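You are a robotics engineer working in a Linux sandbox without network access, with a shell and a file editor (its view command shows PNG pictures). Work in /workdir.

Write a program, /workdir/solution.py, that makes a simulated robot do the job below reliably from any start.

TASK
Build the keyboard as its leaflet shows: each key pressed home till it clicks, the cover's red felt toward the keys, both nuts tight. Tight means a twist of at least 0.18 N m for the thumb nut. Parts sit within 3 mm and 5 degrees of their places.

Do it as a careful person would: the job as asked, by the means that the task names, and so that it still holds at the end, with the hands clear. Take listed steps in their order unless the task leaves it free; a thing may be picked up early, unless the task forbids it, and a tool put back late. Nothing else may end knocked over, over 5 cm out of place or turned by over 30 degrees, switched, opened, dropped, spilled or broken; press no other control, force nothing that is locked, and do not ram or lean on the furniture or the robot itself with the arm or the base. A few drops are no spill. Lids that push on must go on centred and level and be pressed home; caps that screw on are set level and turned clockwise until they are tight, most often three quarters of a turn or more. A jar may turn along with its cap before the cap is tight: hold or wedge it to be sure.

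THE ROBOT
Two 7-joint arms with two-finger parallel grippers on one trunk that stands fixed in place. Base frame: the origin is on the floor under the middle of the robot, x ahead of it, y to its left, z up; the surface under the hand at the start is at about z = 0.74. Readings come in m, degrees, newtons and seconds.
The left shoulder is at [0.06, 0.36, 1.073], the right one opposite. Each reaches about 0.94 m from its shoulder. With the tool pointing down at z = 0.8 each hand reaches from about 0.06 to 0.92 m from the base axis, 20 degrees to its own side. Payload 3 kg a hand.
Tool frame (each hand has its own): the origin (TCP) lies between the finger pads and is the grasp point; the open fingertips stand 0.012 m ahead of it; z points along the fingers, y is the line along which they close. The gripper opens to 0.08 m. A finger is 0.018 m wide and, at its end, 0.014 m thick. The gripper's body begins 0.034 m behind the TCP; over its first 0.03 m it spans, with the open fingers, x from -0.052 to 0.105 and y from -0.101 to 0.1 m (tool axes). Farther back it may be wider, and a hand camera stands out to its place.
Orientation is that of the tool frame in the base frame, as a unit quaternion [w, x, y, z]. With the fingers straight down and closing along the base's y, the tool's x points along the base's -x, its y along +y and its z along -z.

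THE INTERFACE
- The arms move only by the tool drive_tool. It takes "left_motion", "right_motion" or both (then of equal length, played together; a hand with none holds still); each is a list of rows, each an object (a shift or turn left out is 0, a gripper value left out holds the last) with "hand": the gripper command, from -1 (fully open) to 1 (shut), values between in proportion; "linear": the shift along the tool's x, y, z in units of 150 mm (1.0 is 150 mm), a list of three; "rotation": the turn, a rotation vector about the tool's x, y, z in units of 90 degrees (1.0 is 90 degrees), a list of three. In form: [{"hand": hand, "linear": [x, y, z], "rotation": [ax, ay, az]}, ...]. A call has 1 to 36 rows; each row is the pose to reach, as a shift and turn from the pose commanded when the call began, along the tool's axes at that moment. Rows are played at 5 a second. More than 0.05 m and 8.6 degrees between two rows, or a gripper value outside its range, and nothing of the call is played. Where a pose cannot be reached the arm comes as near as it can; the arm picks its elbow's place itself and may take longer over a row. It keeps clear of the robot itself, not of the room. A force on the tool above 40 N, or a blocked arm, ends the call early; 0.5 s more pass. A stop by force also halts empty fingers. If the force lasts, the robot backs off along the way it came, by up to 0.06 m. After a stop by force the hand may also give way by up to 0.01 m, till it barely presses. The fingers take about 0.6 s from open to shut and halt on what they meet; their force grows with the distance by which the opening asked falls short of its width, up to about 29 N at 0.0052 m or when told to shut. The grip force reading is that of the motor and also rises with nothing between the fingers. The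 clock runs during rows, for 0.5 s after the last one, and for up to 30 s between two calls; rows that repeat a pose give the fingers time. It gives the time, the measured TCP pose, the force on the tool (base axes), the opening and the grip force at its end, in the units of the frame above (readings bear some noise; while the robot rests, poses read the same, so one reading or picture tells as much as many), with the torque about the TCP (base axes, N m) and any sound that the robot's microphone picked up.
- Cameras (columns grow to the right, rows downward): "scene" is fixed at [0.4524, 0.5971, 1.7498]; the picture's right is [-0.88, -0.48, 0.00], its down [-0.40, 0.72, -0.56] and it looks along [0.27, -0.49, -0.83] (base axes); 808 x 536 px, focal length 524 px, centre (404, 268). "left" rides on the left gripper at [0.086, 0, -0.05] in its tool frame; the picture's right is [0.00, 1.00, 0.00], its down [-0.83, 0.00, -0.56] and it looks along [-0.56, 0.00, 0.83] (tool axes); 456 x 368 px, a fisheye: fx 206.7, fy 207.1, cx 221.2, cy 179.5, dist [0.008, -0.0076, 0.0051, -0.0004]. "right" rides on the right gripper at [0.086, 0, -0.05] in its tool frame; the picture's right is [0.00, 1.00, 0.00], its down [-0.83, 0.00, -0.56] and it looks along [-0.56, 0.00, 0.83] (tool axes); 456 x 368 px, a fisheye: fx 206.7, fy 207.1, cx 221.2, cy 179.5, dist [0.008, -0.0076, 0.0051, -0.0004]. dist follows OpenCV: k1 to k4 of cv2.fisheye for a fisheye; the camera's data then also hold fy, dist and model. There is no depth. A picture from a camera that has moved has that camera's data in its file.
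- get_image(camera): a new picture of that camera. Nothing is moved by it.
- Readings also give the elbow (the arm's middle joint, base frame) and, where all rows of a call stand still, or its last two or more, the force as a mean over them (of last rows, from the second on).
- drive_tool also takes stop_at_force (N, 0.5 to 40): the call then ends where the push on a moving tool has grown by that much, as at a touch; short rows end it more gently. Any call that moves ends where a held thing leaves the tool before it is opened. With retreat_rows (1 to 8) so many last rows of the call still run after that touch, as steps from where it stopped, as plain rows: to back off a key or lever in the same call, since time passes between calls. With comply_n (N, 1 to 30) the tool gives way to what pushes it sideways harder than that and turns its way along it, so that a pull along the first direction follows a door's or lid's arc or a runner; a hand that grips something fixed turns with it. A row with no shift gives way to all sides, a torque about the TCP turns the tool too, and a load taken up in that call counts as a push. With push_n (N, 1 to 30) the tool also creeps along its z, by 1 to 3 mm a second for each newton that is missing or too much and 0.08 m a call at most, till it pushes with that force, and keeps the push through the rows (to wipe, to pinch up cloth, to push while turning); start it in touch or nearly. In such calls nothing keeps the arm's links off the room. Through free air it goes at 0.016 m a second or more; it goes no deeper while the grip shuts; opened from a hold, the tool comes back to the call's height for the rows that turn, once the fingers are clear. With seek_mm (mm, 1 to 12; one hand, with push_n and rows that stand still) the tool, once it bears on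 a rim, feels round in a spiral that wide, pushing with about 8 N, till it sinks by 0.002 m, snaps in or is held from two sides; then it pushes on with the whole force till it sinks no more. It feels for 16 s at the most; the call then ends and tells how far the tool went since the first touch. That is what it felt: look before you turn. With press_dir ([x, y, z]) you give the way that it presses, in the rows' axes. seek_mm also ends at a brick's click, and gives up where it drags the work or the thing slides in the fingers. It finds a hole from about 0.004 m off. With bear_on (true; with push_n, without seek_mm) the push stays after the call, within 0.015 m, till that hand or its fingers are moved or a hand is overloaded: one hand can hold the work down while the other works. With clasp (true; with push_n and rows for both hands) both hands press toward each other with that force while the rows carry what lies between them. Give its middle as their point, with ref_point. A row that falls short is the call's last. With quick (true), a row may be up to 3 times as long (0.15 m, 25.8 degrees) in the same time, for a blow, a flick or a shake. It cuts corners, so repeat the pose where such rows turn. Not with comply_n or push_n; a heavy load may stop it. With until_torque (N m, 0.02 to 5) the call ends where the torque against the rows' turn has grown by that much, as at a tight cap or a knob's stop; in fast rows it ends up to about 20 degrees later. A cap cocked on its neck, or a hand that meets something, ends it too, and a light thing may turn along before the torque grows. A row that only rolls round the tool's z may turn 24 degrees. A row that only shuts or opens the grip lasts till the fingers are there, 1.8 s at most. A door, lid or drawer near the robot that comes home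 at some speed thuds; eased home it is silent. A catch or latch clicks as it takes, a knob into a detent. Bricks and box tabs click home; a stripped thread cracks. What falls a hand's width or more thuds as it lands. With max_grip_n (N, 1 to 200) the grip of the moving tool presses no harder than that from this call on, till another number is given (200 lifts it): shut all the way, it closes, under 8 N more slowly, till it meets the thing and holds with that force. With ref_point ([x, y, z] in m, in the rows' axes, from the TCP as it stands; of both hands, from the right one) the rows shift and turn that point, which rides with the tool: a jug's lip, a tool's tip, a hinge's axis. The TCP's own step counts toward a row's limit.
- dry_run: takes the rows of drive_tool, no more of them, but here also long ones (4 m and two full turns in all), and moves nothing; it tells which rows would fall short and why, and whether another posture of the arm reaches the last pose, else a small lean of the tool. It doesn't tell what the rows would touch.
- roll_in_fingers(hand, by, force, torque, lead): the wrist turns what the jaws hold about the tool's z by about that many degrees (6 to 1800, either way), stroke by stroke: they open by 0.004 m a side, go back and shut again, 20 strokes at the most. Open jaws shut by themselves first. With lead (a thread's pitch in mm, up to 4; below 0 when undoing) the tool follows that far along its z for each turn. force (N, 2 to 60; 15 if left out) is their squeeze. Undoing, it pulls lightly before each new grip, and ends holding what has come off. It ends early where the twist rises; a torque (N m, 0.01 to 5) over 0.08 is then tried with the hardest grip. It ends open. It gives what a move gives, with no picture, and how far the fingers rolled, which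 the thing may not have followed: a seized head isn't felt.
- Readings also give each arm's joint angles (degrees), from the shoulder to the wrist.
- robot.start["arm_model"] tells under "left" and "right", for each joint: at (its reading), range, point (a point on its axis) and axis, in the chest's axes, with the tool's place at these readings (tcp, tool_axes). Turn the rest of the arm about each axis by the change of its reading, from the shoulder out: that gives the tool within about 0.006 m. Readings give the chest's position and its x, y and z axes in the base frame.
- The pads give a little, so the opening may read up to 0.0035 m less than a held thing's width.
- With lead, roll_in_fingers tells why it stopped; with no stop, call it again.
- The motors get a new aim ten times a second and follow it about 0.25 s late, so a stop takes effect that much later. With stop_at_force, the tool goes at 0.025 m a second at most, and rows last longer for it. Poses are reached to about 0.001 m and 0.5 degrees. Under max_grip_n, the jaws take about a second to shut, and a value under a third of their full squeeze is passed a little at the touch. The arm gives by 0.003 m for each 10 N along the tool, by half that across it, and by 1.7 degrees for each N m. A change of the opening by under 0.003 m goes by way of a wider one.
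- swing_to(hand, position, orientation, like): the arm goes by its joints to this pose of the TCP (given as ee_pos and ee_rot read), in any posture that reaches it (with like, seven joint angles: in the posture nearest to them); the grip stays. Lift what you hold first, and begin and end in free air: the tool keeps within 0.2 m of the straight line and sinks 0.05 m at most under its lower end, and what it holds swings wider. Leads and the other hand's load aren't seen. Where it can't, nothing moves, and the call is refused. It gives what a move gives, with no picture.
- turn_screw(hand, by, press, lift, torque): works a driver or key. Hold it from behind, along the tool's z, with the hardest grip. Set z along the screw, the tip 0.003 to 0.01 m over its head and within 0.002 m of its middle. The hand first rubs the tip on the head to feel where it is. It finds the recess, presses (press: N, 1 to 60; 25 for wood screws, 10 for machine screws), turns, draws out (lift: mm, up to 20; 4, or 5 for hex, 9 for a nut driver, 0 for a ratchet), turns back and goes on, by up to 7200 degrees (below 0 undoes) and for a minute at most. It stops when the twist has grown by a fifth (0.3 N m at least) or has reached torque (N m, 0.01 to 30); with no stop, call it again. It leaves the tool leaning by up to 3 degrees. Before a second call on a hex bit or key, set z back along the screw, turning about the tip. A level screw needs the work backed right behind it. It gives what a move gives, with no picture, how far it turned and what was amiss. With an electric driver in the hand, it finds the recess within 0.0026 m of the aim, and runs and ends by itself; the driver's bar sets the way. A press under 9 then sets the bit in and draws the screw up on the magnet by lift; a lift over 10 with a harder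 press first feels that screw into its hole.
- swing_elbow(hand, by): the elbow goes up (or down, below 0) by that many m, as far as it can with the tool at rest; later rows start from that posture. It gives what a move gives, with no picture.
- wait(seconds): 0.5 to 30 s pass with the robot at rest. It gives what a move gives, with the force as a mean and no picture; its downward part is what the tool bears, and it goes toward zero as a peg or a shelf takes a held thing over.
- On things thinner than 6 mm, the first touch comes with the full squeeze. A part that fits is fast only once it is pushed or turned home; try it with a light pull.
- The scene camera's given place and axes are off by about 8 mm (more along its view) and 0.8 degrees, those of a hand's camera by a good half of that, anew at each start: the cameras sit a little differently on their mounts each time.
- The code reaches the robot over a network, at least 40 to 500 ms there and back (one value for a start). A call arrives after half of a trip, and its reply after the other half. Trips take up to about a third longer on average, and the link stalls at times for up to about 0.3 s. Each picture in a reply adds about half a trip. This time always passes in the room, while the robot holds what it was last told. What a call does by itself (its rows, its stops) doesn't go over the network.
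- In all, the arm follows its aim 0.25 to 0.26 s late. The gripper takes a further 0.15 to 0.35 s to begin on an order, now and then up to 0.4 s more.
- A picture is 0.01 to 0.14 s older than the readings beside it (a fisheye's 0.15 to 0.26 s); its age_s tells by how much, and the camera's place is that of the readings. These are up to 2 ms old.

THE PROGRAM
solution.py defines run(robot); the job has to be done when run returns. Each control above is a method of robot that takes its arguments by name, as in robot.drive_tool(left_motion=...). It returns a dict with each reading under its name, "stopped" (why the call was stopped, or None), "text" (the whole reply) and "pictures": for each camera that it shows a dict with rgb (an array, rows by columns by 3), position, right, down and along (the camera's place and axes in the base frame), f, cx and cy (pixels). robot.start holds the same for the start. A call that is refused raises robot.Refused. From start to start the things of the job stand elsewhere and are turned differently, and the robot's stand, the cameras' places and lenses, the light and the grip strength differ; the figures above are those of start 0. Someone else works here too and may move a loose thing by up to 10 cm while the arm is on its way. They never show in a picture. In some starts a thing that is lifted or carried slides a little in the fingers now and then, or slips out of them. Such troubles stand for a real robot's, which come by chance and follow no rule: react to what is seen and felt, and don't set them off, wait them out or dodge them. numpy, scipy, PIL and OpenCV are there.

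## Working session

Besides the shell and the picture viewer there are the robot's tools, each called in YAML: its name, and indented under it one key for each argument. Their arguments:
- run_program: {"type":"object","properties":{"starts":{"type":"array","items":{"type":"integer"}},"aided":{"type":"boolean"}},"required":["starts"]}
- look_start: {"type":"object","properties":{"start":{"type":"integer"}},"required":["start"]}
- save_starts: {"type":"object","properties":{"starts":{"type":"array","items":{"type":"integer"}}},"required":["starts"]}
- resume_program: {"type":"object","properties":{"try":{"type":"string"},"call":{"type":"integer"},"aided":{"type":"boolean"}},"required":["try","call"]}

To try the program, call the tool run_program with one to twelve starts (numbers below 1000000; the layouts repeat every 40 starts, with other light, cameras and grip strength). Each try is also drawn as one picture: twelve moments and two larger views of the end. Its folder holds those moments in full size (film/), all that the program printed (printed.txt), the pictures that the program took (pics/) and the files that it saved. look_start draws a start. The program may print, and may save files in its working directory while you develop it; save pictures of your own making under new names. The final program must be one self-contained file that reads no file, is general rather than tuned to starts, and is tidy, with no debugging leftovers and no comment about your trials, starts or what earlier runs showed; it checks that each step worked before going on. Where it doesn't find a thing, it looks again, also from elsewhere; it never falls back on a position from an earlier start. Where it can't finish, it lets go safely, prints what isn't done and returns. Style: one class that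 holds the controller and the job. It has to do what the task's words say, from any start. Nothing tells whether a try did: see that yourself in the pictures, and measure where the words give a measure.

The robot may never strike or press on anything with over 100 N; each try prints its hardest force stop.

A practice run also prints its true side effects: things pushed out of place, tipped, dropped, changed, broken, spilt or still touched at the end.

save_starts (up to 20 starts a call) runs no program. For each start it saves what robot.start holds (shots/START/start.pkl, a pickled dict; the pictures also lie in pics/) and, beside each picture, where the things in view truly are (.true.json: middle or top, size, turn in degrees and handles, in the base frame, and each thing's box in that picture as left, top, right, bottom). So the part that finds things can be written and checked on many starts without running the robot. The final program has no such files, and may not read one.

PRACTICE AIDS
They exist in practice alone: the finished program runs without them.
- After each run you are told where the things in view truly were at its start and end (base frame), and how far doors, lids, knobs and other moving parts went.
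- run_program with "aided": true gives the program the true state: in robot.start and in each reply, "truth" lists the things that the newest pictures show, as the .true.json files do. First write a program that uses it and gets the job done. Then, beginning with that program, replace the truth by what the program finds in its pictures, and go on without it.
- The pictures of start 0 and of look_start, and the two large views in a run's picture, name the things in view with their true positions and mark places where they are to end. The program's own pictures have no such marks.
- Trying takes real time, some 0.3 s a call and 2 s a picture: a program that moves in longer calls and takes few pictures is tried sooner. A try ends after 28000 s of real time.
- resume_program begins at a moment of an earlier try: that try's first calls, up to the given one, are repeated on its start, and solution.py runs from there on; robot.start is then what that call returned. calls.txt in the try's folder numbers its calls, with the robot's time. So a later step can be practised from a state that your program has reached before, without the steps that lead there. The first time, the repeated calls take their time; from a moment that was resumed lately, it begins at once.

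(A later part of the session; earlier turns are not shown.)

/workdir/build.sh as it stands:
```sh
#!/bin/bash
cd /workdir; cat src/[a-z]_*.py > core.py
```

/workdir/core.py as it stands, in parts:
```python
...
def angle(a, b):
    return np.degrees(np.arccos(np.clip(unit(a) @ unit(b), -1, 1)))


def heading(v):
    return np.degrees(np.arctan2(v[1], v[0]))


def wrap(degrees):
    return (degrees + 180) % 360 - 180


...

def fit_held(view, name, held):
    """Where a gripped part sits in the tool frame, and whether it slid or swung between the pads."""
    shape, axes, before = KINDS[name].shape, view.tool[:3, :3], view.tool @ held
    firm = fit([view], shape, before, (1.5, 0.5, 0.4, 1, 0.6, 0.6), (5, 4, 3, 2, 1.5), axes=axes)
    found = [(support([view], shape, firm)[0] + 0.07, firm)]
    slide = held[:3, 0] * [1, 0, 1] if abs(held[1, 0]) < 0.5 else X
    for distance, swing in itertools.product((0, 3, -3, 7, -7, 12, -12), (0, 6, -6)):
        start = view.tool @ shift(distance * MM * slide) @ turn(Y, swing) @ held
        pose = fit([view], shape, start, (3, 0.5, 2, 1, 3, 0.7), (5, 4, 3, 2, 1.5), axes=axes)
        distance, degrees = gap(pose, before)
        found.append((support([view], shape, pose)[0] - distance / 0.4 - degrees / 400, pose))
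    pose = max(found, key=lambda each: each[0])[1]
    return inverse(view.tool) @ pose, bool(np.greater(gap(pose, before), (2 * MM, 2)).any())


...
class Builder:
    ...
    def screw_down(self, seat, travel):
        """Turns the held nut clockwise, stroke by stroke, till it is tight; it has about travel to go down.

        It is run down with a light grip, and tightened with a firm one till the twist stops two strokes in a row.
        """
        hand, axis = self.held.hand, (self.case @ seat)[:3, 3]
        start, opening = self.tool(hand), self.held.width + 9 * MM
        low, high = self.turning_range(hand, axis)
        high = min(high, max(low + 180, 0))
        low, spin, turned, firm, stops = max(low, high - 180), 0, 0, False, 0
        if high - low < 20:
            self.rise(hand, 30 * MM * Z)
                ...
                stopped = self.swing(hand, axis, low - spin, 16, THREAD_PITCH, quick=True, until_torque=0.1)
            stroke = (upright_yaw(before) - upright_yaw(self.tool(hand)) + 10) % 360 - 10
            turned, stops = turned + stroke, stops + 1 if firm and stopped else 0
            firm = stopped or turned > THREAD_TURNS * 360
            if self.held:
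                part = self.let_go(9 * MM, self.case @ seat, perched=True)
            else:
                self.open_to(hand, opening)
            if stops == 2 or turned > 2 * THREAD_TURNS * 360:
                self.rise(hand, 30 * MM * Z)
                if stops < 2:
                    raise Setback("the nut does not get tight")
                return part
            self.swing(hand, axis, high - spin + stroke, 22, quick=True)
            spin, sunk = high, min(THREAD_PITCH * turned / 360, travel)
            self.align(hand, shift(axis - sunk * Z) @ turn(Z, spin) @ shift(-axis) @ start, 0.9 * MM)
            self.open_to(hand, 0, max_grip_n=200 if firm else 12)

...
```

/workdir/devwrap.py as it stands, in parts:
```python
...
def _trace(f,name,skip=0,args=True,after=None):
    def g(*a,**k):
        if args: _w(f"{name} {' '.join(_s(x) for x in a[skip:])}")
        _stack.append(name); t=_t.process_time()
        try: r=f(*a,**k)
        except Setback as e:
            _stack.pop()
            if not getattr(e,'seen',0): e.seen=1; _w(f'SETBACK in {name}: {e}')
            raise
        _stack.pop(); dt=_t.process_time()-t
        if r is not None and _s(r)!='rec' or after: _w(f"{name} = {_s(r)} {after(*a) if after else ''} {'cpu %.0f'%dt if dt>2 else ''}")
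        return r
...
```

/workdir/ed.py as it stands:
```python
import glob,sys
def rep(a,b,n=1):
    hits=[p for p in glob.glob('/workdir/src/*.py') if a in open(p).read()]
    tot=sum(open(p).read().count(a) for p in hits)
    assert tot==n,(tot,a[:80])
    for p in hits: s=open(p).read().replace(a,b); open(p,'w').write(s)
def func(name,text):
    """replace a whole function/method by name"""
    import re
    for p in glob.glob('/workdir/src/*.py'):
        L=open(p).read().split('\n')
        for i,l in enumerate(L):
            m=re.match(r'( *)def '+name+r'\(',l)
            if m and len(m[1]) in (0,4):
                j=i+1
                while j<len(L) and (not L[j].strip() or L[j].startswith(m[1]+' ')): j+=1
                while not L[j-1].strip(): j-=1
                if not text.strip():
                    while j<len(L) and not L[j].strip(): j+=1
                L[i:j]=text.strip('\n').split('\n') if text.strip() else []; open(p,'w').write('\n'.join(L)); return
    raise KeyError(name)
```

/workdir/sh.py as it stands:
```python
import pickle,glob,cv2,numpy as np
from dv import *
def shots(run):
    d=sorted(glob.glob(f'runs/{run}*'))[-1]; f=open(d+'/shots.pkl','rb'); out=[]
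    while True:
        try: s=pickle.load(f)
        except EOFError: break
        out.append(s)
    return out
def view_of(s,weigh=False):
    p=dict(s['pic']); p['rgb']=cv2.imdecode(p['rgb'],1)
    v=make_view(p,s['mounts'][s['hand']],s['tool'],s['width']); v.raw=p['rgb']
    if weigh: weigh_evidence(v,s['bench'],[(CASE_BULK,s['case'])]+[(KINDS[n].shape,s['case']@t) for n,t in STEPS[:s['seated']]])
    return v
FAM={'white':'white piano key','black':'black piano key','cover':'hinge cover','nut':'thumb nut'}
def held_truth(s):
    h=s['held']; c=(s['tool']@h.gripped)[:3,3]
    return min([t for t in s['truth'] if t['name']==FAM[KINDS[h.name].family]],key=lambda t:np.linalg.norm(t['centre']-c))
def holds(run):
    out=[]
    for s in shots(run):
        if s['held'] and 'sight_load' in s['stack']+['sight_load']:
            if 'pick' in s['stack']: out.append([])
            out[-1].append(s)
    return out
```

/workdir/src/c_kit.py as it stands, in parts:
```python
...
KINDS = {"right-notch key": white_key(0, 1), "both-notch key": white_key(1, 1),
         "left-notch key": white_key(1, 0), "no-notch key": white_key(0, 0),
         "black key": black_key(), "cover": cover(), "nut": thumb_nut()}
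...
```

run_program:
  starts: [1,8,9,11,0,2,4,28,18,6]
  aided: true

```text
start 1: the program ran to its end; ended at 932 s after 463 calls; force stops 0; side effects: none; picture: runs/017_start1/film.png
truly, at the start (base frame, m): hinge cover middle [0.655, -0.17, 0.757], turned -88.0 degrees; white piano key middle [0.803, 0.4, 0.761], turned 129.0 degrees; white piano key middle [0.648, 0.367, 0.761], turned -15.0 degrees; white piano key middle [0.585, 0.472, 0.761], turned 86.0 degrees; white piano key middle [0.51, 0.182, 0.761], turned -20.0 degrees; white piano key middle [0.758, 0.539, 0.75], turned 22.0 degrees; white piano key middle [0.792, 0.071, 0.761], turned 169.0 degrees; white piano key middle [0.75, 0.277, 0.761], turned -93.0 degrees; white piano key middle [0.558, 0.277, 0.761], turned 94.0 degrees; black piano key middle [0.538, -0.033, 0.767], turned 148.0 degrees; black piano key middle [0.731, -0.353, 0.755], turned 49.0 degrees; black piano key middle [0.707, -0.185, 0.767], turned -5.0 degrees; black piano key middle [0.534, -0.235, 0.767], turned 119.0 degrees; black piano key middle [0.737, -0.105, 0.767], turned 100.0 degrees; thumb nut middle [0.404, -0.032, 0.746], turned -126.0 degrees; thumb nut middle [0.588, -0.338, 0.746], turned -143.0 degrees
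truly, at the end (base frame, m): hinge cover middle [0.73, 0.08, 0.79], turned -90.0 degrees; white piano key middle [0.803, 0.401, 0.761], turned 129.0 degrees; white piano key middle [0.648, 0.368, 0.761], turned -15.0 degrees; white piano key middle [0.585, 0.473, 0.761], turned 86.0 degrees; white piano key middle [0.51, 0.183, 0.761], turned -20.0 degrees; white piano key middle [0.758, 0.539, 0.75], turned 22.0 degrees; white piano key middle [0.792, 0.072, 0.761], turned 169.0 degrees; white piano key middle [0.75, 0.278, 0.761], turned -93.0 degrees; white piano key middle [0.558, 0.278, 0.761], turned 94.0 degrees; black piano key middle [0.538, -0.032, 0.767], turned 148.0 degrees; black piano key middle [0.731, -0.353, 0.755], turned 49.0 degrees; black piano key middle [0.707, -0.184, 0.767], turned -5.0 degrees; black piano key middle [0.534, -0.234, 0.767], turned 119.0 degrees; black piano key middle [0.737, -0.104, 0.767], turned 100.0 degrees; thumb nut middle [0.737, 0.15, 0.801], turned -157.0 degrees; thumb nut middle [0.738, 0.01, 0.801], turned 112.0 degrees

start 8: the program ran to its end; ended at 2143 s after 1190 calls; force stops 0; side effects: none; picture: runs/017_start8/film.png
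truly, at the start (base frame, m): hinge cover middle [0.71, -0.387, 0.753], turned 112.0 degrees; white piano key middle [0.846, 0.433, 0.761], turned -89.0 degrees; white piano key middle [0.635, 0.463, 0.75], turned 2.0 degrees; white piano key middle [0.528, 0.329, 0.749], turned 174.0 degrees; white piano key middle [0.544, 0.121, 0.759], turned -18.0 degrees; white piano key middle [0.8, 0.395, 0.761], turned -87.0 degrees; white piano key middle [0.785, 0.344, 0.761], turned 96.0 degrees; white piano key middle [0.8, 0.227, 0.761], turned -93.0 degrees; white piano key middle [0.684, 0.278, 0.761], turned 0.0 degrees; black piano key middle [0.557, -0.326, 0.767], turned -50.0 degrees; black piano key middle [0.573, 0.01, 0.767], turned 87.0 degrees; black piano key middle [0.869, 0.101, 0.767], turned 165.0 degrees; black piano key middle [0.878, -0.185, 0.767], turned -174.0 degrees; black piano key middle [0.542, -0.253, 0.765], turned -85.0 degrees; thumb nut middle [0.732, -0.195, 0.758], turned -23.0 degrees; thumb nut middle [0.848, -0.328, 0.758], turned -57.0 degrees
truly, at the end (base frame, m): hinge cover middle [0.71, -0.388, 0.753], turned 112.0 degrees; white piano key middle [0.71, 0.04, 0.775], turned -90.0 degrees; white piano key middle [0.71, -0.007, 0.775], turned -90.0 degrees; white piano key middle [0.71, -0.031, 0.775], turned -90.0 degrees; white piano key middle [0.709, 0.11, 0.775], turned -89.0 degrees; white piano key middle [0.71, 0.016, 0.775], turned -90.0 degrees; white piano key middle [0.71, 0.087, 0.775], turned -90.0 degrees; white piano key middle [0.71, 0.063, 0.775], turned -90.0 degrees; white piano key middle [0.71, -0.054, 0.775], turned -89.0 degrees; black piano key middle [0.557, -0.326, 0.767], turned -50.0 degrees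; black piano key middle [0.731, 0.099, 0.781], turned -90.0 degrees; black piano key middle [0.895, 0.111, 0.756], turned 0.0 degrees; black piano key middle [0.631, -0.233, 0.767], turned -30.0 degrees; black piano key middle [0.542, -0.253, 0.765], turned -85.0 degrees; thumb nut middle [0.732, -0.195, 0.758], turned -23.0 degrees; thumb nut middle [0.848, -0.328, 0.758], turned -57.0 degrees
Setback: the fingers did not get the black key squarely
Setback: no way to get at the black key
Setback: no way to get at the black key
Setback: no way to get at the black key
Setback: no way to get at the black key
Setback: no way to get at the black key
Setback: no way to get at the black key
Setback: no way to get at the black key
Setback: no way to get at the black key
Setback: no way to get at the black key
Setback: no way to get at the black key
Setback: no way to get at the black key
Setback: no way to get at the black key
Setback: the both-notch key left the fingers
Setback: the both-notch key left the fingers
Setback: the black key left the fingers
Setback: no way to get at the black key
Setback: no way to get at the black key
Setback: no way to get at the black key
Setback: no way to get at the black key
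Setback: no way to get at the black key
Setback: no way to get at the black key
Setback: no way to get at the black key
Setback: no way to get at the black key
Setback: no way to get at the black key
Setback: no way to get at the black key
Setback: no way to get at the black key
Setback: no way to get at the black key
Setback: no way to get at the black key
Setback: no way to get at the black key
Setback: no way to get at the black key
Setback: no way to get at the black key
Setback: no way to get at the black key
Setback: no way to get at the black key
Setback: no way to get at the black key
Setback: no way to get at the black key
Stopped: gave up on the black key. Not done: black key, black key, black key, black key, cover, nut, nut.

start 9: the program ran to its end; ended at 1652 s after 945 calls; force stops 0; side effects: none; picture: runs/017_start9/film.png
truly, at the start (base frame, m): hinge cover middle [0.655, -0.17, 0.757], turned -88.0 degrees; white piano key middle [0.639, 0.361, 0.761], turned 42.0 degrees; white piano key middle [0.607, 0.509, 0.749], turned 94.0 degrees; white piano key middle [0.77, 0.323, 0.761], turned -64.0 degrees; white piano key middle [0.595, 0.277, 0.761], turned -93.0 degrees; white piano key middle [0.75, 0.445, 0.761], turned -87.0 degrees; white piano key middle [0.805, 0.181, 0.761], turned 19.0 degrees; white piano key middle [0.782, 0.49, 0.761], turned -92.0 degrees; white piano key middle [0.467, 0.271, 0.756], turned -127.0 degrees; black piano key middle [0.493, -0.227, 0.765], turned 97.0 degrees; black piano key middle [0.794, -0.344, 0.755], turned -122.0 degrees; black piano key middle [0.742, -0.109, 0.767], turned 69.0 degrees; black piano key middle [0.831, -0.105, 0.767], turned 15.0 degrees; black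 piano key middle [0.523, -0.139, 0.767], turned 170.0 degrees; thumb nut middle [0.436, 0.159, 0.746], turned -56.0 degrees; thumb nut middle [0.805, -0.033, 0.758], turned -77.0 degrees
truly, at the end (base frame, m): hinge cover middle [0.655, -0.17, 0.757], turned -88.0 degrees; white piano key middle [0.66, 0.09, 0.775], turned -90.0 degrees; white piano key middle [0.66, 0.043, 0.775], turned -90.0 degrees; white piano key middle [0.66, 0.114, 0.775], turned -90.0 degrees; white piano key middle [0.66, 0.161, 0.775], turned -90.0 degrees; white piano key middle [0.66, 0.067, 0.775], turned -90.0 degrees; white piano key middle [0.66, 0.137, 0.775], turned -90.0 degrees; white piano key middle [0.66, 0.02, 0.775], turned -90.0 degrees; white piano key middle [0.66, -0.004, 0.775], turned -90.0 degrees; black piano key middle [0.492, -0.227, 0.765], turned 97.0 degrees; black piano key middle [0.794, -0.344, 0.755], turned -122.0 degrees; black piano key middle [0.681, 0.149, 0.781], turned -90.0 degrees; black piano key middle [0.582, -0.243, 0.767], turned 149.0 degrees; black piano key middle [0.672, 0.133, 0.799], turned -84.0 degrees; thumb nut middle [0.436, 0.159, 0.746], turned -56.0 degrees; thumb nut middle [0.805, -0.033, 0.758], turned -77.0 degrees
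Setback: the right-notch key left the fingers
Setback: the right-notch key is no longer where it was
Setback: the right-notch key left the fingers
Setback: the no-notch key left the fingers
Setback: the no-notch key does not click this way round
Setback: the black key left the fingers
Setback: no pose to look from
Setback: no pose to look from
Setback: no pose to look from
Setback: no pose to look from
Setback: no pose to look from
Setback: no pose to look from
Setback: no pose to look from
Setback: no pose to look from
Setback: no pose to look from
Setback: no pose to look from
Setback: no pose to look from
Setback: no pose to look from
Setback: no pose to look from
Setback: no pose to look from
Setback: no pose to look from
Setback: no pose to look from
Setback: no pose to look from
Setback: no pose to look from
Stopped: gave up on the black key. Not done: black key, black key, black key, black key, cover, nut, nut.

start 11: the program ran to its end; ended at 3577 s after 1985 calls; force stops 0; side effects: none; picture: runs/017_start11/film.png
truly, at the start (base frame, m): hinge cover middle [0.642, -0.222, 0.757], turned -103.0 degrees; white piano key middle [0.601, 0.499, 0.76], turned 8.0 degrees; white piano key middle [0.464, 0.122, 0.749], turned 170.0 degrees; white piano key middle [0.819, 0.485, 0.761], turned -160.0 degrees; white piano key middle [0.479, 0.457, 0.751], turned 8.0 degrees; white piano key middle [0.694, 0.541, 0.749], turned 64.0 degrees; white piano key middle [0.75, 0.333, 0.761], turned -88.0 degrees; white piano key middle [0.566, 0.328, 0.761], turned 74.0 degrees; white piano key middle [0.595, 0.389, 0.761], turned -92.0 degrees; black piano key middle [0.801, 0.045, 0.767], turned 38.0 degrees; black piano key middle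 [0.542, -0.109, 0.767], turned -94.0 degrees; black piano key middle [0.539, -0.048, 0.767], turned 19.0 degrees; black piano key middle [0.774, -0.341, 0.755], turned 178.0 degrees; black piano key middle [0.78, -0.231, 0.767], turned 94.0 degrees; thumb nut middle [0.537, 0.158, 0.758], turned 103.0 degrees; thumb nut middle [0.555, -0.25, 0.758], turned -53.0 degrees
truly, at the end (base frame, m): hinge cover middle [0.73, 0.079, 0.79], turned -90.0 degrees; white piano key middle [0.659, 0.161, 0.775], turned -89.0 degrees; white piano key middle [0.659, 0.138, 0.775], turned -90.0 degrees; white piano key middle [0.66, 0.02, 0.775], turned -90.0 degrees; white piano key middle [0.659, 0.091, 0.775], turned -90.0 degrees; white piano key middle [0.66, 0.044, 0.775], turned -90.0 degrees; white piano key middle [0.66, 0.067, 0.775], turned -90.0 degrees; white piano key middle [0.659, 0.114, 0.775], turned -90.0 degrees; white piano key middle [0.66, -0.003, 0.775], turned -90.0 degrees; black piano key middle [0.681, 0.15, 0.781], turned -90.0 degrees; black piano key middle [0.681, 0.079, 0.781], turned -89.0 degrees; black piano key middle [0.681, 0.126, 0.781], turned -90.0 degrees; black piano key middle [0.681, 0.032, 0.781], turned -90.0 degrees; black piano key middle [0.681, 0.056, 0.781], turned -90.0 degrees; thumb nut middle [0.737, 0.149, 0.801], turned 10.0 degrees; thumb nut middle [0.738, 0.009, 0.801], turned -134.0 degrees
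Setback: the left-notch key left the fingers
Setback: the both-notch key left the fingers
Setback: the both-notch key is no longer where it was
Setback: the no-notch key left the fingers
Setback: the no-notch key is no longer where it was
Setback: the left-notch key left the fingers
Setback: the black key left the fingers
Setback: no way to get at the black key
Setback: no way to get at the black key
Setback: the fingers did not get the black key squarely
Setback: the black key has been moved
Setback: the hand touched something on its way to the black key
Setback: the fingers did not get the black key squarely
Setback: the hand touched something on its way to the black key
Setback: the black key is no longer where it was
Setback: no way to get at the black key
Setback: the fingers did not get the black key squarely
Setback: the black key does not go into its place
Setback: the black key sits too deep in the fingers
Setback: the cover left the fingers
Setback: the nut left the fingers

start 0: the program ran to its end; ended at 2854 s after 1688 calls; force stops 1, the hardest at 40 N; side effects: none; picture: runs/017_start0/film.png
truly, at the start (base frame, m): hinge cover middle [0.688, -0.485, 0.751], turned -163.0 degrees; white piano key middle [0.801, 0.379, 0.756], turned 44.0 degrees; white piano key middle [0.624, 0.381, 0.749], turned 126.0 degrees; white piano key middle [0.645, 0.295, 0.761], turned -87.0 degrees; white piano key middle [0.793, 0.128, 0.761], turned -99.0 degrees; white piano key middle [0.52, 0.212, 0.756], turned 47.0 degrees; white piano key middle [0.8, 0.234, 0.761], turned -72.0 degrees; white piano key middle [0.855, -0.054, 0.761], turned -170.0 degrees; white piano key middle [0.661, 0.164, 0.761], turned 174.0 degrees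; black piano key middle [0.785, -0.382, 0.767], turned -130.0 degrees; black piano key middle [0.583, -0.075, 0.767], turned -176.0 degrees; black piano key middle [0.727, -0.261, 0.767], turned -85.0 degrees; black piano key middle [0.581, -0.202, 0.767], turned -27.0 degrees; black piano key middle [0.858, -0.436, 0.767], turned 27.0 degrees; thumb nut middle [0.88, -0.188, 0.758], turned -55.0 degrees; thumb nut middle [0.584, -0.384, 0.758], turned -10.0 degrees
truly, at the end (base frame, m): hinge cover middle [0.688, -0.486, 0.751], turned -163.0 degrees; white piano key middle [0.71, -0.06, 0.775], turned -90.0 degrees; white piano key middle [0.71, -0.107, 0.775], turned -90.0 degrees; white piano key middle [0.71, -0.036, 0.775], turned -90.0 degrees; white piano key middle [0.71, 0.011, 0.775], turned -89.0 degrees; white piano key middle [0.71, -0.083, 0.775], turned -90.0 degrees; white piano key middle [0.71, -0.013, 0.775], turned -90.0 degrees; white piano key middle [0.71, -0.13, 0.775], turned -90.0 degrees; white piano key middle [0.71, -0.154, 0.775], turned -90.0 degrees; black piano key middle [0.785, -0.382, 0.767], turned -130.0 degrees; black piano key middle [0.504, -0.024, 0.746], turned 92.0 degrees; black piano key middle [0.491, -0.001, 0.755], turned -88.0 degrees; black piano key middle [0.731, -0.001, 0.781], turned -90.0 degrees; black piano key middle [0.858, -0.436, 0.767], turned 27.0 degrees; thumb nut middle [0.88, -0.188, 0.758], turned -55.0 degrees; thumb nut middle [0.584, -0.384, 0.758], turned -10.0 degrees
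Setback: the left-notch key does not go into its place
Setback: the both-notch key left the fingers
Setback: the no-notch key does not click this way round
Setback: the left-notch key is no longer where it was
Setback: the right arm fell short
Setback: no free way for the right hand
Setback: no free way for the right hand
Setback: the black key sits too deep in the fingers
Setback: the black key sits too deep in the fingers
Setback: the black key is no longer where it was
Setback: the black key sits too deep in the fingers
Setback: the black key sits too deep in the fingers
Setback: the black key does not go into its place
Setback: the black key is no longer where it was
Setback: the black key is no longer where it was
Setback: the black key is no longer where it was
Setback: the black key is no longer where it was
Setback: the black key is no longer where it was
Setback: the right arm was stopped on its way
Setback: the black key is no longer where it was
Setback: the hand touched something on its way to the black key
Setback: the hand touched something on its way to the black key
Setback: the hand touched something on its way to the black key
Setback: the hand touched something on its way to the black key
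Setback: the hand touched something on its way to the black key
Setback: the hand touched something on its way to the black key
Stopped: gave up on the black key. Not done: black key, black key, black key, black key, cover, nut, nut.

start 2: the program ran to its end; ended at 2695 s after 1373 calls; force stops 2, the hardest at 50 N; side effects: none; picture: runs/017_start2/film.png
truly, at the start (base frame, m): hinge cover middle [0.655, -0.37, 0.757], turned -88.0 degrees; white piano key middle [0.526, -0.037, 0.761], turned -40.0 degrees; white piano key middle [0.479, 0.184, 0.75], turned 95.0 degrees; white piano key middle [0.547, 0.19, 0.761], turned 179.0 degrees; white piano key middle [0.595, 0.077, 0.761], turned -93.0 degrees; white piano key middle [0.747, 0.321, 0.75], turned -5.0 degrees; white piano key middle [0.791, 0.145, 0.761], turned 96.0 degrees; white piano key middle [0.809, -0.054, 0.761], turned 148.0 degrees; white piano key middle [0.623, 0.159, 0.761], turned -138.0 degrees; black piano key middle [0.76, -0.28, 0.767], turned -93.0 degrees; black piano key middle [0.501, -0.138, 0.767], turned 116.0 degrees; black piano key middle [0.574, -0.426, 0.767], turned 93.0 degrees; black piano key middle [0.787, -0.51, 0.746], turned -91.0 degrees; black piano key middle [0.773, -0.395, 0.767], turned 95.0 degrees; thumb nut middle [0.543, -0.385, 0.758], turned 68.0 degrees; thumb nut middle [0.737, -0.322, 0.758], turned 59.0 degrees
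truly, at the end (base frame, m): hinge cover middle [0.654, -0.368, 0.757], turned -88.0 degrees; white piano key middle [0.62, 0.035, 0.775], turned -76.0 degrees; white piano key middle [0.642, -0.056, 0.775], turned -76.0 degrees; white piano key middle [0.654, -0.102, 0.775], turned -76.0 degrees; white piano key middle [0.637, -0.033, 0.775], turned -76.0 degrees; white piano key middle [0.648, -0.079, 0.775], turned -76.0 degrees; white piano key middle [0.625, 0.012, 0.775], turned -76.0 degrees; white piano key middle [0.631, -0.011, 0.775], turned -76.0 degrees; white piano key middle [0.659, -0.125, 0.775], turned -76.0 degrees; black piano key middle [0.543, -0.062, 0.782], turned 91.0 degrees; black piano key middle [0.643, 0.029, 0.781], turned -75.0 degrees; black piano key middle [0.574, -0.424, 0.767], turned 93.0 degrees; black piano key middle [0.727, -0.509, 0.746], turned -91.0 degrees; black piano key middle [0.772, -0.393, 0.767], turned 95.0 degrees; thumb nut middle [0.543, -0.383, 0.758], turned 68.0 degrees; thumb nut middle [0.736, -0.32, 0.758], turned 59.0 degrees
Setback: the both-notch key left the fingers
Setback: the hand touched something on its way to the both-notch key
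Setback: the hand touched something on its way to the both-notch key
Setback: the black key has been moved
Setback: the black key sits too deep in the fingers
Setback: the hand touched something on its way to the black key
Setback: the black key sits too deep in the fingers
Setback: the right arm was stopped on its way
Setback: the right arm was stopped on its way
Setback: the fingers did not get the black key squarely
Setback: the hand touched something on its way to the black key
Setback: the hand touched something on its way to the black key
Setback: the hand touched something on its way to the black key
Setback: the hand touched something on its way to the black key
Setback: the hand touched something on its way to the black key
Setback: the hand touched something on its way to the black key
Setback: the hand touched something on its way to the black key
Setback: the hand touched something on its way to the black key
Setback: the hand touched something on its way to the black key
Setback: the hand touched something on its way to the black key
Setback: the hand touched something on its way to the black key
Setback: the hand touched something on its way to the black key
Setback: the hand touched something on its way to the black key
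Setback: the hand touched something on its way to the black key
Setback: the hand touched something on its way to the black key
Setback: the hand touched something on its way to the black key
Stopped: gave up on the black key. Not done: black key, black key, black key, black key, cover, nut, nut.

start 4: the program ran to its end; ended at 2615 s after 1628 calls; force stops 0; side effects: none; picture: runs/017_start4/film.png
truly, at the start (base frame, m): hinge cover middle [0.666, -0.321, 0.757], turned -101.0 degrees; white piano key middle [0.626, 0.288, 0.761], turned 171.0 degrees; white piano key middle [0.717, 0.414, 0.749], turned 94.0 degrees; white piano key middle [0.558, 0.398, 0.76], turned -167.0 degrees; white piano key middle [0.523, 0.026, 0.761], turned 165.0 degrees; white piano key middle [0.75, 0.345, 0.761], turned -87.0 degrees; white piano key middle [0.748, 0.243, 0.761], turned 86.0 degrees; white piano key middle [0.785, 0.177, 0.761], turned -97.0 degrees; white piano key middle [0.491, 0.246, 0.759], turned 56.0 degrees; black piano key middle [0.548, -0.086, 0.767], turned -154.0 degrees; black piano key middle [0.474, -0.375, 0.746], turned 25.0 degrees; black piano key middle [0.783, -0.426, 0.746], turned -59.0 degrees; black piano key middle [0.769, -0.302, 0.767], turned 105.0 degrees; black piano key middle [0.496, -0.247, 0.766], turned -121.0 degrees; thumb nut middle [0.465, -0.197, 0.746], turned 42.0 degrees; thumb nut middle [0.822, -0.351, 0.758], turned -89.0 degrees
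truly, at the end (base frame, m): hinge cover middle [0.666, -0.321, 0.757], turned -101.0 degrees; white piano key middle [0.66, -0.01, 0.775], turned -90.0 degrees; white piano key middle [0.66, -0.057, 0.775], turned -90.0 degrees; white piano key middle [0.66, -0.081, 0.775], turned -90.0 degrees; white piano key middle [0.659, 0.06, 0.775], turned -90.0 degrees; white piano key middle [0.66, -0.034, 0.775], turned -90.0 degrees; white piano key middle [0.659, 0.037, 0.775], turned -90.0 degrees; white piano key middle [0.66, 0.013, 0.775], turned -90.0 degrees; white piano key middle [0.66, -0.104, 0.775], turned -90.0 degrees; black piano key middle [0.681, 0.049, 0.781], turned -90.0 degrees; black piano key middle [0.681, -0.045, 0.781], turned -90.0 degrees; black piano key middle [0.721, -0.405, 0.746], turned -90.0 degrees; black piano key middle [0.681, -0.022, 0.781], turned -90.0 degrees; black piano key middle [0.681, 0.025, 0.781], turned -90.0 degrees; thumb nut middle [0.465, -0.197, 0.746], turned 42.0 degrees; thumb nut middle [0.822, -0.351, 0.758], turned -89.0 degrees
Setback: the right-notch key left the fingers
Setback: the left arm was stopped on its way
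Setback: the right-notch key is no longer where it was
Setback: the no-notch key does not click this way round
Setback: the black key does not go into its place
Setback: the black key is no longer where it was
Setback: the black key is no longer where it was
Setback: the black key is no longer where it was
Setback: the black key is no longer where it was
Setback: the black key is no longer where it was
Setback: the black key is no longer where it was
Setback: the black key is no longer where it was
Setback: the black key is no longer where it was
Setback: the black key is no longer where it was
Setback: the black key is no longer where it was
Setback: the black key does not go into its place
Setback: the black key sits too deep in the fingers
Setback: the black key is no longer where it was
Setback: the black key has been moved
Setback: the black key is no longer where it was
Setback: no way to get at the black key
Setback: no way to get at the black key
Setback: the black key is no longer where it was
Setback: the black key is no longer where it was
Setback: the black key is no longer where it was
Setback: the black key is no longer where it was
Setback: the black key is no longer where it was
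Setback: the black key is no longer where it was
Setback: the black key is no longer where it was
Setback: the black key is no longer where it was
Setback: the black key is no longer where it was
Setback: the black key is no longer where it was
Setback: the black key is no longer where it was
Setback: the black key is no longer where it was
Setback: the black key is no longer where it was
Setback: the black key is no longer where it was
Stopped: gave up on the black key. Not done: black key, cover, nut, nut.

start 28: the program ran to its end; ended at 4102 s after 2266 calls; force stops 0; side effects: none; picture: runs/017_start28/film.png
truly, at the start (base frame, m): hinge cover middle [0.705, -0.32, 0.757], turned -88.0 degrees; white piano key middle [0.686, 0.239, 0.761], turned -79.0 degrees; white piano key middle [0.538, 0.13, 0.759], turned -38.0 degrees; white piano key middle [0.825, 0.379, 0.751], turned 66.0 degrees; white piano key middle [0.601, 0.361, 0.75], turned -2.0 degrees; white piano key middle [0.74, 0.3, 0.761], turned -85.0 degrees; white piano key middle [0.8, 0.183, 0.761], turned -88.0 degrees; white piano key middle [0.746, 0.116, 0.761], turned 78.0 degrees; white piano key middle [0.58, -0.017, 0.761], turned -156.0 degrees; black piano key middle [0.583, -0.18, 0.767], turned 46.0 degrees; black piano key middle [0.81, -0.275, 0.767], turned -88.0 degrees; black piano key middle [0.822, -0.494, 0.755], turned 2.0 degrees; black piano key middle [0.629, -0.458, 0.763], turned -153.0 degrees; black piano key middle [0.784, -0.324, 0.767], turned -117.0 degrees; thumb nut middle [0.88, -0.106, 0.758], turned -167.0 degrees; thumb nut middle [0.542, -0.325, 0.752], turned 149.0 degrees
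truly, at the end (base frame, m): hinge cover middle [0.781, -0.071, 0.79], turned -90.0 degrees; white piano key middle [0.711, 0.012, 0.775], turned -90.0 degrees; white piano key middle [0.711, -0.012, 0.775], turned -91.0 degrees; white piano key middle [0.71, -0.129, 0.775], turned -90.0 degrees; white piano key middle [0.711, -0.059, 0.775], turned -90.0 degrees; white piano key middle [0.71, -0.106, 0.775], turned -90.0 degrees; white piano key middle [0.71, -0.082, 0.775], turned -90.0 degrees; white piano key middle [0.711, -0.035, 0.775], turned -90.0 degrees; white piano key middle [0.71, -0.153, 0.775], turned -91.0 degrees; black piano key middle [0.733, 0.0, 0.781], turned -90.0 degrees; black piano key middle [0.732, -0.024, 0.781], turned -91.0 degrees; black piano key middle [0.732, -0.118, 0.781], turned -91.0 degrees; black piano key middle [0.732, -0.094, 0.781], turned -91.0 degrees; black piano key middle [0.732, -0.071, 0.781], turned -90.0 degrees; thumb nut middle [0.789, -0.001, 0.801], turned 172.0 degrees; thumb nut middle [0.788, -0.141, 0.801], turned -102.0 degrees
Setback: a black key has been moved
Setback: the black key does not go into its place
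Setback: the black key sits too deep in the fingers
Setback: the black key sits too deep in the fingers
Setback: the black key sits too deep in the fingers
Setback: the nut is no longer where it was
Setback: a nut is missing
Setback: a nut is missing
Setback: a nut is missing
Setback: a nut is missing
Setback: a nut is missing
Setback: a nut is missing
Setback: a nut is missing
Setback: a nut is missing
Setback: a nut is missing

start 18: the program ran to its end; ended at 2137 s after 1065 calls; force stops 0; side effects: none; picture: runs/017_start18/film.png
truly, at the start (base frame, m): hinge cover middle [0.587, -0.326, 0.757], turned 175.0 degrees; white piano key middle [0.485, 0.251, 0.749], turned -7.0 degrees; white piano key middle [0.518, 0.424, 0.749], turned 69.0 degrees; white piano key middle [0.804, 0.417, 0.757], turned 157.0 degrees; white piano key middle [0.595, 0.177, 0.761], turned -93.0 degrees; white piano key middle [0.667, 0.419, 0.75], turned 11.0 degrees; white piano key middle [0.741, 0.261, 0.761], turned -57.0 degrees; white piano key middle [0.481, 0.082, 0.758], turned -77.0 degrees; white piano key middle [0.527, -0.042, 0.761], turned 26.0 degrees; black piano key middle [0.791, -0.175, 0.767], turned 80.0 degrees; black piano key middle [0.476, -0.174, 0.751], turned 8.0 degrees; black piano key middle [0.745, -0.384, 0.767], turned 145.0 degrees; black piano key middle [0.829, -0.09, 0.767], turned -150.0 degrees; black piano key middle [0.744, -0.458, 0.755], turned -57.0 degrees; thumb nut middle [0.541, -0.254, 0.758], turned -62.0 degrees; thumb nut middle [0.55, -0.439, 0.746], turned 4.0 degrees
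truly, at the end (base frame, m): hinge cover middle [0.587, -0.326, 0.757], turned 175.0 degrees; white piano key middle [0.66, -0.01, 0.775], turned -90.0 degrees; white piano key middle [0.66, -0.057, 0.775], turned -90.0 degrees; white piano key middle [0.66, -0.08, 0.775], turned -90.0 degrees; white piano key middle [0.66, 0.061, 0.775], turned -90.0 degrees; white piano key middle [0.66, -0.033, 0.775], turned -90.0 degrees; white piano key middle [0.66, 0.037, 0.775], turned -90.0 degrees; white piano key middle [0.66, 0.014, 0.775], turned -90.0 degrees; white piano key middle [0.66, -0.104, 0.775], turned -90.0 degrees; black piano key middle [0.681, 0.049, 0.781], turned -90.0 degrees; black piano key middle [0.476, -0.174, 0.751], turned 8.0 degrees; black piano key middle [0.745, -0.384, 0.767], turned 145.0 degrees; black piano key middle [0.854, -0.078, 0.754], turned 0.0 degrees; black piano key middle [0.744, -0.458, 0.755], turned -57.0 degrees; thumb nut middle [0.541, -0.254, 0.758], turned -62.0 degrees; thumb nut middle [0.55, -0.439, 0.746], turned 4.0 degrees
Setback: the fingers did not get the black key squarely
Setback: no way to get at the black key
Setback: no way to get at the black key
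Setback: no way to get at the black key
Setback: no way to get at the black key
Setback: no way to get at the black key
Setback: no way to get at the black key
Setback: no way to get at the black key
Setback: no way to get at the black key
Setback: no way to get at the black key
Setback: no way to get at the black key
Setback: no way to get at the black key
Setback: no way to get at the black key
Setback: no way to get at the black key
Setback: the no-notch key does not click this way round
Setback: no way to get at the black key
Setback: no way to get at the black key
Setback: no way to get at the black key
Setback: no way to get at the black key
Setback: no way to get at the black key
Setback: no way to get at the black key
Setback: no way to get at the black key
Setback: no way to get at the black key
Setback: no way to get at the black key
Setback: no way to get at the black key
Setback: no way to get at the black key
Setback: no way to get at the black key
Setback: no way to get at the black key
Setback: no way to get at the black key
Setback: no way to get at the black key
Setback: no way to get at the black key
Setback: no way to get at the black key
Setback: no way to get at the black key
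Setback: no way to get at the black key
Setback: no way to get at the black key
Stopped: gave up on the black key. Not done: black key, black key, black key, black key, cover, nut, nut.

start 6: the program ran to its end; ended at 2262 s after 1263 calls; force stops 0; side effects: none; picture: runs/017_start6/film.png
truly, at the start (base frame, m): hinge cover middle [0.599, -0.439, 0.745], turned 175.0 degrees; white piano key middle [0.814, 0.368, 0.761], turned -21.0 degrees; white piano key middle [0.485, 0.184, 0.756], turned -16.0 degrees; white piano key middle [0.587, 0.401, 0.759], turned 140.0 degrees; white piano key middle [0.615, 0.203, 0.761], turned -25.0 degrees; white piano key middle [0.709, 0.382, 0.761], turned -66.0 degrees; white piano key middle [0.75, 0.233, 0.761], turned -88.0 degrees; white piano key middle [0.75, 0.177, 0.761], turned -93.0 degrees; white piano key middle [0.595, 0.289, 0.761], turned -92.0 degrees; black piano key middle [0.827, 0.072, 0.767], turned 173.0 degrees; black piano key middle [0.593, -0.34, 0.767], turned -84.0 degrees; black piano key middle [0.785, -0.121, 0.767], turned -174.0 degrees; black piano key middle [0.649, -0.202, 0.767], turned 87.0 degrees; black piano key middle [0.707, -0.31, 0.767], turned 89.0 degrees; thumb nut middle [0.463, -0.107, 0.746], turned 82.0 degrees; thumb nut middle [0.559, -0.175, 0.758], turned -33.0 degrees
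truly, at the end (base frame, m): hinge cover middle [0.729, -0.022, 0.79], turned -91.0 degrees; white piano key middle [0.659, 0.06, 0.775], turned -90.0 degrees; white piano key middle [0.658, -0.034, 0.775], turned -90.0 degrees; white piano key middle [0.658, -0.081, 0.775], turned -90.0 degrees; white piano key middle [0.658, -0.011, 0.775], turned -90.0 degrees; white piano key middle [0.658, -0.058, 0.775], turned -91.0 degrees; white piano key middle [0.659, 0.036, 0.775], turned -90.0 degrees; white piano key middle [0.659, 0.013, 0.775], turned -91.0 degrees; white piano key middle [0.658, -0.105, 0.775], turned -90.0 degrees; black piano key middle [0.68, 0.048, 0.781], turned -90.0 degrees; black piano key middle [0.679, -0.069, 0.781], turned -91.0 degrees; black piano key middle [0.68, -0.022, 0.781], turned -91.0 degrees; black piano key middle [0.68, 0.025, 0.781], turned -90.0 degrees; black piano key middle [0.68, -0.046, 0.781], turned -90.0 degrees; thumb nut middle [0.736, -0.093, 0.801], turned 68.0 degrees; thumb nut middle [0.737, 0.047, 0.801], turned -45.0 degrees
Setback: the fingers did not get the right-notch key squarely
Setback: the both-notch key sits too deep in the fingers
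Setback: the no-notch key does not click this way round
```

```bash
cd /workdir; W=190 ./lg 017_start1/ 0 9999 | grep -E "TQ|HEARD|turning|END" | sed -E "s/'until_torque': //; s/^ *[0-9.]+ //" | cut -c1-150 | head -40
```

```text
awk: fatal: cannot open file `runs/017_start1/solution.py/log.txt' for reading: Not a directory
```

```bash
cd /workdir && W=190 ./lg 017_start1 0 9999 >/dev/null 2>&1; sed -i 's|d=$(ls -d runs/$1\* \| tail -1)|d=runs/$1; [ -d $d ] \|\| d=$(ls -d runs/$1* \| tail -1)|' lg; sed -i "s|d=sorted(glob.glob(f'runs/{run}\*'))\[-1\]|d=(glob.glob(f'runs/{run}') or sorted(glob.glob(f'runs/{run}*')))[-1]|" sh.py; W=190 ./lg 017_start1 0 9999 | grep -E "TQ|HEARD|turning|END" | sed -E "s/'until_torque': //; s/^ *[0-9.]+ //" | cut -c1-130 | head -40
```

```text
#154 turning_range = [-180, 60] 
#226 TQ {0.37} True tool -31.2 M [0.04, -0.1, 0.04] nut -143.0 [0.738, 0.149, 0.801]
#234 TQ {0.2} True tool -1.4 M [0.12, 0.0, 0.05] nut -143.0 [0.738, 0.149, 0.801]
#240 TQ {0.3} False tool -26.7 M [-0.07, 0.04, -0.14] nut -143.0 [0.738, 0.149, 0.801]
#241 TQ rest [-0.11, -0.04, -0.21]
#246 TQ {0.4} True tool -33.9 M [0.0, 0.01, -0.1] nut -146.0 [0.738, 0.149, 0.801]
#247 TQ rest [0.12, -0.04, -0.07]
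#252 TQ {0.5} False tool -43.2 M [0.0, 0.09, 0.39] nut -154.0 [0.738, 0.149, 0.801]
#253 TQ rest [0.02, -0.23, 0.21]
#258 TQ {0.7} False tool -53.2 M [0.02, -0.06, 0.33] nut -157.0 [0.738, 0.149, 0.801]
#259 TQ rest [0.04, -0.18, 0.1]
#320 turning_range = [-120, 120] 
#404 TQ {0.23000000000000004} False tool 35.5 M [0.03, -0.04, 0.01] nut -122.0 [0.737, 0.008, 0.802]
#410 TQ {0.30000000000000004} False tool 35.1 M [-0.04, -0.07, 0.06] nut 148.0 [0.737, 0.009, 0.802]
#418 TQ {0.29000000000000004} False tool 34.8 M [0.0, 0.0, 0.04] nut 58.0 [0.737, 0.008, 0.802]
#424 TQ {0.26} False tool 35.2 M [0.08, 0.14, -0.03] nut -33.0 [0.739, 0.01, 0.802]
#431 TQ {0.28} False tool 34.9 M [-0.01, 0.17, 0.0] nut -123.0 [0.736, 0.008, 0.801]
#437 TQ {0.35000000000000003} False tool 35.0 M [-0.04, 0.04, 0.02] nut 148.0 [0.737, 0.009, 0.801]
#442 TQ {0.32} True tool 91.7 M [-0.11, 0.18, -0.08] nut 115.0 [0.738, 0.01, 0.801]
#449 TQ {0.16000000000000003} True tool 134.0 M [0.05, -0.05, -0.05] nut 112.0 [0.739, 0.01, 0.801]
#455 TQ before 112.0 [0.738, 0.01, 0.801]
#463 END rss 227 cpu 49 seated 3
```

```bash
cd /workdir && python3 - <<'E'
from ed import *
rep("if stops == 2 or turned","if stops == 3 or turned"); rep("if stops < 2:","if stops < 3:"); rep("stops two strokes in a row","stops three strokes in a row")
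E
bl(){ W=400 ./lg $1 0 99999 | awk '/do_step black/{f=1} /do_step cover/{f=0} f' | grep -E "do_step|SETBACK|fit_held|choose_move|lower_in =" | sed -E 's/^ *[0-9.]+ //; s/fit_held/fh/; s/SETBACK in//; s/do_step black key.*/STEP/; s/choose_move = <move (.)[a-z]* \[[^]]*\]/\1/; s/\[[^]]*\] yaw (-?[0-9]+) lean ([0-9]+)>/\1 \2/' | cut -c1-90; }; bl 017_start28 | head -42
```

```text
#845 STEP
#857 r yaw 135 lean 0 op 27 tw 0 n 1 cost 0.8 -> -0 0 
#867 fh 0.70 [0.4 -0.4 0 -0.1 0.1 0.4] | d [0 -0.1 -0.4] yaw 0 tilt 0/0
#872 fh SLID 0.59 [3 0.7 0.2 0.1 -6.2 -0.9] | d [2.6 0.7 4] yaw -0 tilt 6/1
#875 fh 0.62 [-0.7 0.2 0.1 0 0 -0.2] | d [1.9 1.3 3.2] yaw -1 tilt 0/6
#879 fh 0.60 [-0.7 -0.1 0 0 0 0.1] | d [2.2 1.1 3.7] yaw -1 tilt 0/6
#883 fh SLID 0.72 [-2.3 0.1 -2 -0.2 4.7 -0.1] | d [1.1 1 1.6] yaw -1 tilt 4/6
#886 fh 0.69 [-0.2 0.1 0 0 0 -0.1] | d [0 0.7 1.8] yaw -1 tilt 0/2
#891 fh 0.63 [0.3 0 0 -0.1 0 0.1] | d [0.2 1.2 -1] yaw -1 tilt 0/1
#899 fh 0.71 [1.8 0 0.4 0 1.2 0.1] | d [1.4 1.3 -1.1] yaw -1 tilt 1/2
#906 fh 0.66 [1.7 0 0.7 -0.1 1.2 0.1] | d [1.6 1.2 -0.5] yaw -1 tilt 0/0
#913  lower_in: the black key does not go into its place
#918 fh SLID 0.72 [-0.7 -1.1 -0.4 0.1 5.9 1.3] | d [0.9 0.1 -1.5] yaw 0 tilt 5/0
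#932 r yaw 149 lean 0 op 27 tw 0 n 1 cost 0.8 -> -0 0 
#945 fh 0.68 [0.9 -0.3 0 0 0 0.3] | d [0 0.2 -0.6] yaw 0 tilt 0/1
#948 fh 0.55 [-0.2 0.8 0 -0.1 0 -0.6] | d [-1.1 0.8 -0.6] yaw -1 tilt 0/1
#956 fh SLID 0.71 [2.9 0.7 0.6 0.1 0 -0.8] | d [2 0.2 0.4] yaw -1 tilt 0/1
#964 fh 0.69 [-0.2 0.2 0 0.1 0 -0.2] | d [1.6 0.5 -0.5] yaw -1 tilt 0/1
#971 lower_in = 0.0054 cpu 4
#977 STEP
#987 r yaw 2 lean 8 op 28 tw 0 n 1 cost 3.6 -> -0 8 
#998 fh SLID 0.45 [1.9 0.7 -4.2 -0.2 -6.3 -0.6] | d [2.6 0.6 -4.3] yaw -1 tilt 6/1
#1003 fh SLID 0.67 [-0.7 0.6 3.4 -0.1 6.1 0] | d [2 1.6 -1.2] yaw -0 tilt 6/6
#1006 fh 0.68 [-0.1 0.3 0 0 0 0.2] | d [1.3 1.4 -1.1] yaw 0 tilt 0/0
#1015 fh 0.65 [-0.3 0.5 -0.1 0.1 0 0] | d [1 1.5 -1.3] yaw -0 tilt 0/0
#1022 fh 0.67 [-0.2 0.3 0 0 0.1 0.1] | d [1.1 1.2 -1.2] yaw 0 tilt 0/1
#1025 lower_in = 0.0054 cpu 5
#1031 STEP
#1042 r yaw -27 lean 0 op 27 tw 0 n 1 cost 0.8 -> -0 0 
#1052 fh 0.83 [1 1.2 0.1 0.1 0.1 -1.1] | d [0.9 0.7 -0.7] yaw -1 tilt 0/0
#1057 fh 0.70 [1.4 0.9 0.1 0 0.1 -0.8] | d [1.2 1.2 -0.1] yaw -1 tilt 0/0
#1061 lower_in = 0.0043 
#1067 STEP
#1077 r yaw -62 lean 13 op 28 tw 0 n 1 cost 3.3 -> -0 0 
#1087 fh 0.22 [0.8 0 0 0 0 0] | d [0.3 -0.2 -0.6] yaw 1 tilt 13/13
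#1092 fh SLID 0.40 [-2.4 0.8 2.6 -0.4 4.2 -0.4] | d [-3 0.5 2.6] yaw -1 tilt 4/2
#1095 fh SLID 0.45 [4.1 0.6 -0.9 -0.4 -1.7 -0.5] | d [0.9 1.3 1.2] yaw -1 tilt 2/3
#1095  lower_in: the black key sits too deep in the fingers
#1100 fh SLID 0.65 [0.5 0 -2.1 -0.1 -2 0.3] | d [1.3 1.8 -0.5] yaw -1 tilt 2/2
#1116 r yaw -0 lean 0 op 28 tw 0 n 1 cost 3.3 -> -0 0 
#1126 fh 0.74 [0 0.9 0 -0.2 0.1 -0.2] | d [1 1 0] yaw -1 tilt 0/0
#1129 fh 0.72 [-0.3 1 -0.1 -0.1 -0.1 -0.2] | d [0.5 1.7 -0.2] yaw -0 tilt 1/0
```

```bash
cd /workdir && export OMP_NUM_THREADS=1 OPENBLAS_NUM_THREADS=1 && ./build.sh && cat > h1.py <<'E'
from sh import *
H=[]
for n in (0,2,4,6,8,9,11,18,28,1):
    cur=None
    for s in shots(f'017_start{n}'):
        if not s['held']: cur=None; continue
        if 'pick' in s['stack'] or cur is None: cur=[]; H.append((n,cur))
        try: s['t']=held_truth(s)
        except ValueError: continue
        cur.append(s)
pickle.dump(H,open('holds.pkl','wb'))
import collections
E_=collections.defaultdict(list)
for n,cur in H:
    if not cur: continue
    k=cur[0]['held'].gripped; fam=KINDS[cur[0]['held'].name].family
    for s in cur:
        P=s['tool']@k; d=(P[:3,3]-s['t']['centre'])@s['tool'][:3,:3]*1000
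        E_[fam].append([*d,angle(P[:3,2],Z)-s['t']['tilt'],wrap(heading(P[:3,0])-s['t']['yaw']-90) if s['t']['tilt']<20 else 0,n,s['n']])
for f,e in E_.items():
    e=np.array(e); e[:,4]=(e[:,4]+90)%180-90; print(f,len(e),'median',np.median(e[:,:5],0).round(1),'mad',(1.48*np.median(abs(e[:,:5]-np.median(e[:,:5],0)),0)).round(1))
    bad=e[(abs(e[:,:3]).max(1)>2.5)|(abs(e[:,3])>3)]
    print('  bad',len(bad),[f"{int(b[5])}#{int(b[6])}:{b[0]:.0f},{b[1]:.0f},{b[2]:.0f},t{b[3]:.0f}" for b in bad][:26])
E
python3 h1.py
```

```text
white 279 median [ 0.1 -0.   0.3  0.1  0. ] mad [0.6 0.4 0.8 0.4 0.3]
  bad 29 ['0#427:-0,-6,0,t0', '0#433:-1,-6,0,t0', '0#440:-0,-6,1,t0', '0#449:-0,-7,1,t0', '0#453:-1,-6,0,t0', '0#461:-0,-6,0,t0', '0#468:0,-6,0,t0', '0#483:0,-6,0,t0', '0#788:2,-4,-1,t90', '0#792:1,-3,-2,t5', '0#936:-0,0,0,t3', '2#436:-2,0,-3,t-0', '2#670:1,0,-3,t-1', '6#221:16,-8,-3,t-2', '6#228:15,-8,-3,t-1', '6#432:2,3,-3,t93', '6#436:2,3,-2,t-1', '6#475:-2,4,-2,t-1', '6#478:-2,4,-1,t-94', '8#672:-0,-1,2,t-4', '8#907:0,-0,0,t-4', '9#157:1,6,-0,t-1', '9#249:-1,4,-1,t49', '9#252:-1,5,-1,t0', '9#384:21,-1,-3,t-10', '9#390:21,-0,-3,t-1']
black 204 median [ 0.2 -0.   0.2  0.1  0. ] mad [0.9 0.4 0.7 0.6 0.4]
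  bad 52 ['0#1215:-2,0,13,t-7', '0#1218:-1,-0,13,t-7', '0#1221:-2,0,12,t7', '0#1226:-2,-0,12,t6', '0#1259:2,0,9,t-11', '0#1262:2,-0,9,t-11', '0#1265:2,-0,9,t-1', '0#1271:2,-0,10,t-11', '0#1450:11,-0,-6,t0', '0#1453:11,0,-6,t-140', '0#1511:-1,0,1,t7', '2#818:1,0,-1,t-5', '2#906:4,-0,7,t-11', '2#912:4,0,8,t-10', '2#915:4,-0,7,t2', '2#920:4,-0,7,t1', '2#924:4,-0,7,t1', '4#921:-1,0,8,t-11', '4#924:0,0,8,t2', '4#935:-0,-0,7,t3', '4#938:-0,0,8,t11', '4#945:0,0,8,t11', '4#948:-0,0,8,t8', '4#956:-0,0,8,t8', '4#964:0,-0,8,t7', '4#972:-0,0,7,t7']
cover 10 median [-0.2  0.   0.2  0.2 -0. ] mad [1.1 0.6 0.5 0.2 0.4]
  bad 0 []
nut 26 median [-0.6 -0.1  0.6  0.2  6.8] mad [ 1.   0.5  0.5  0.3 70.5]
  bad 0 []
```

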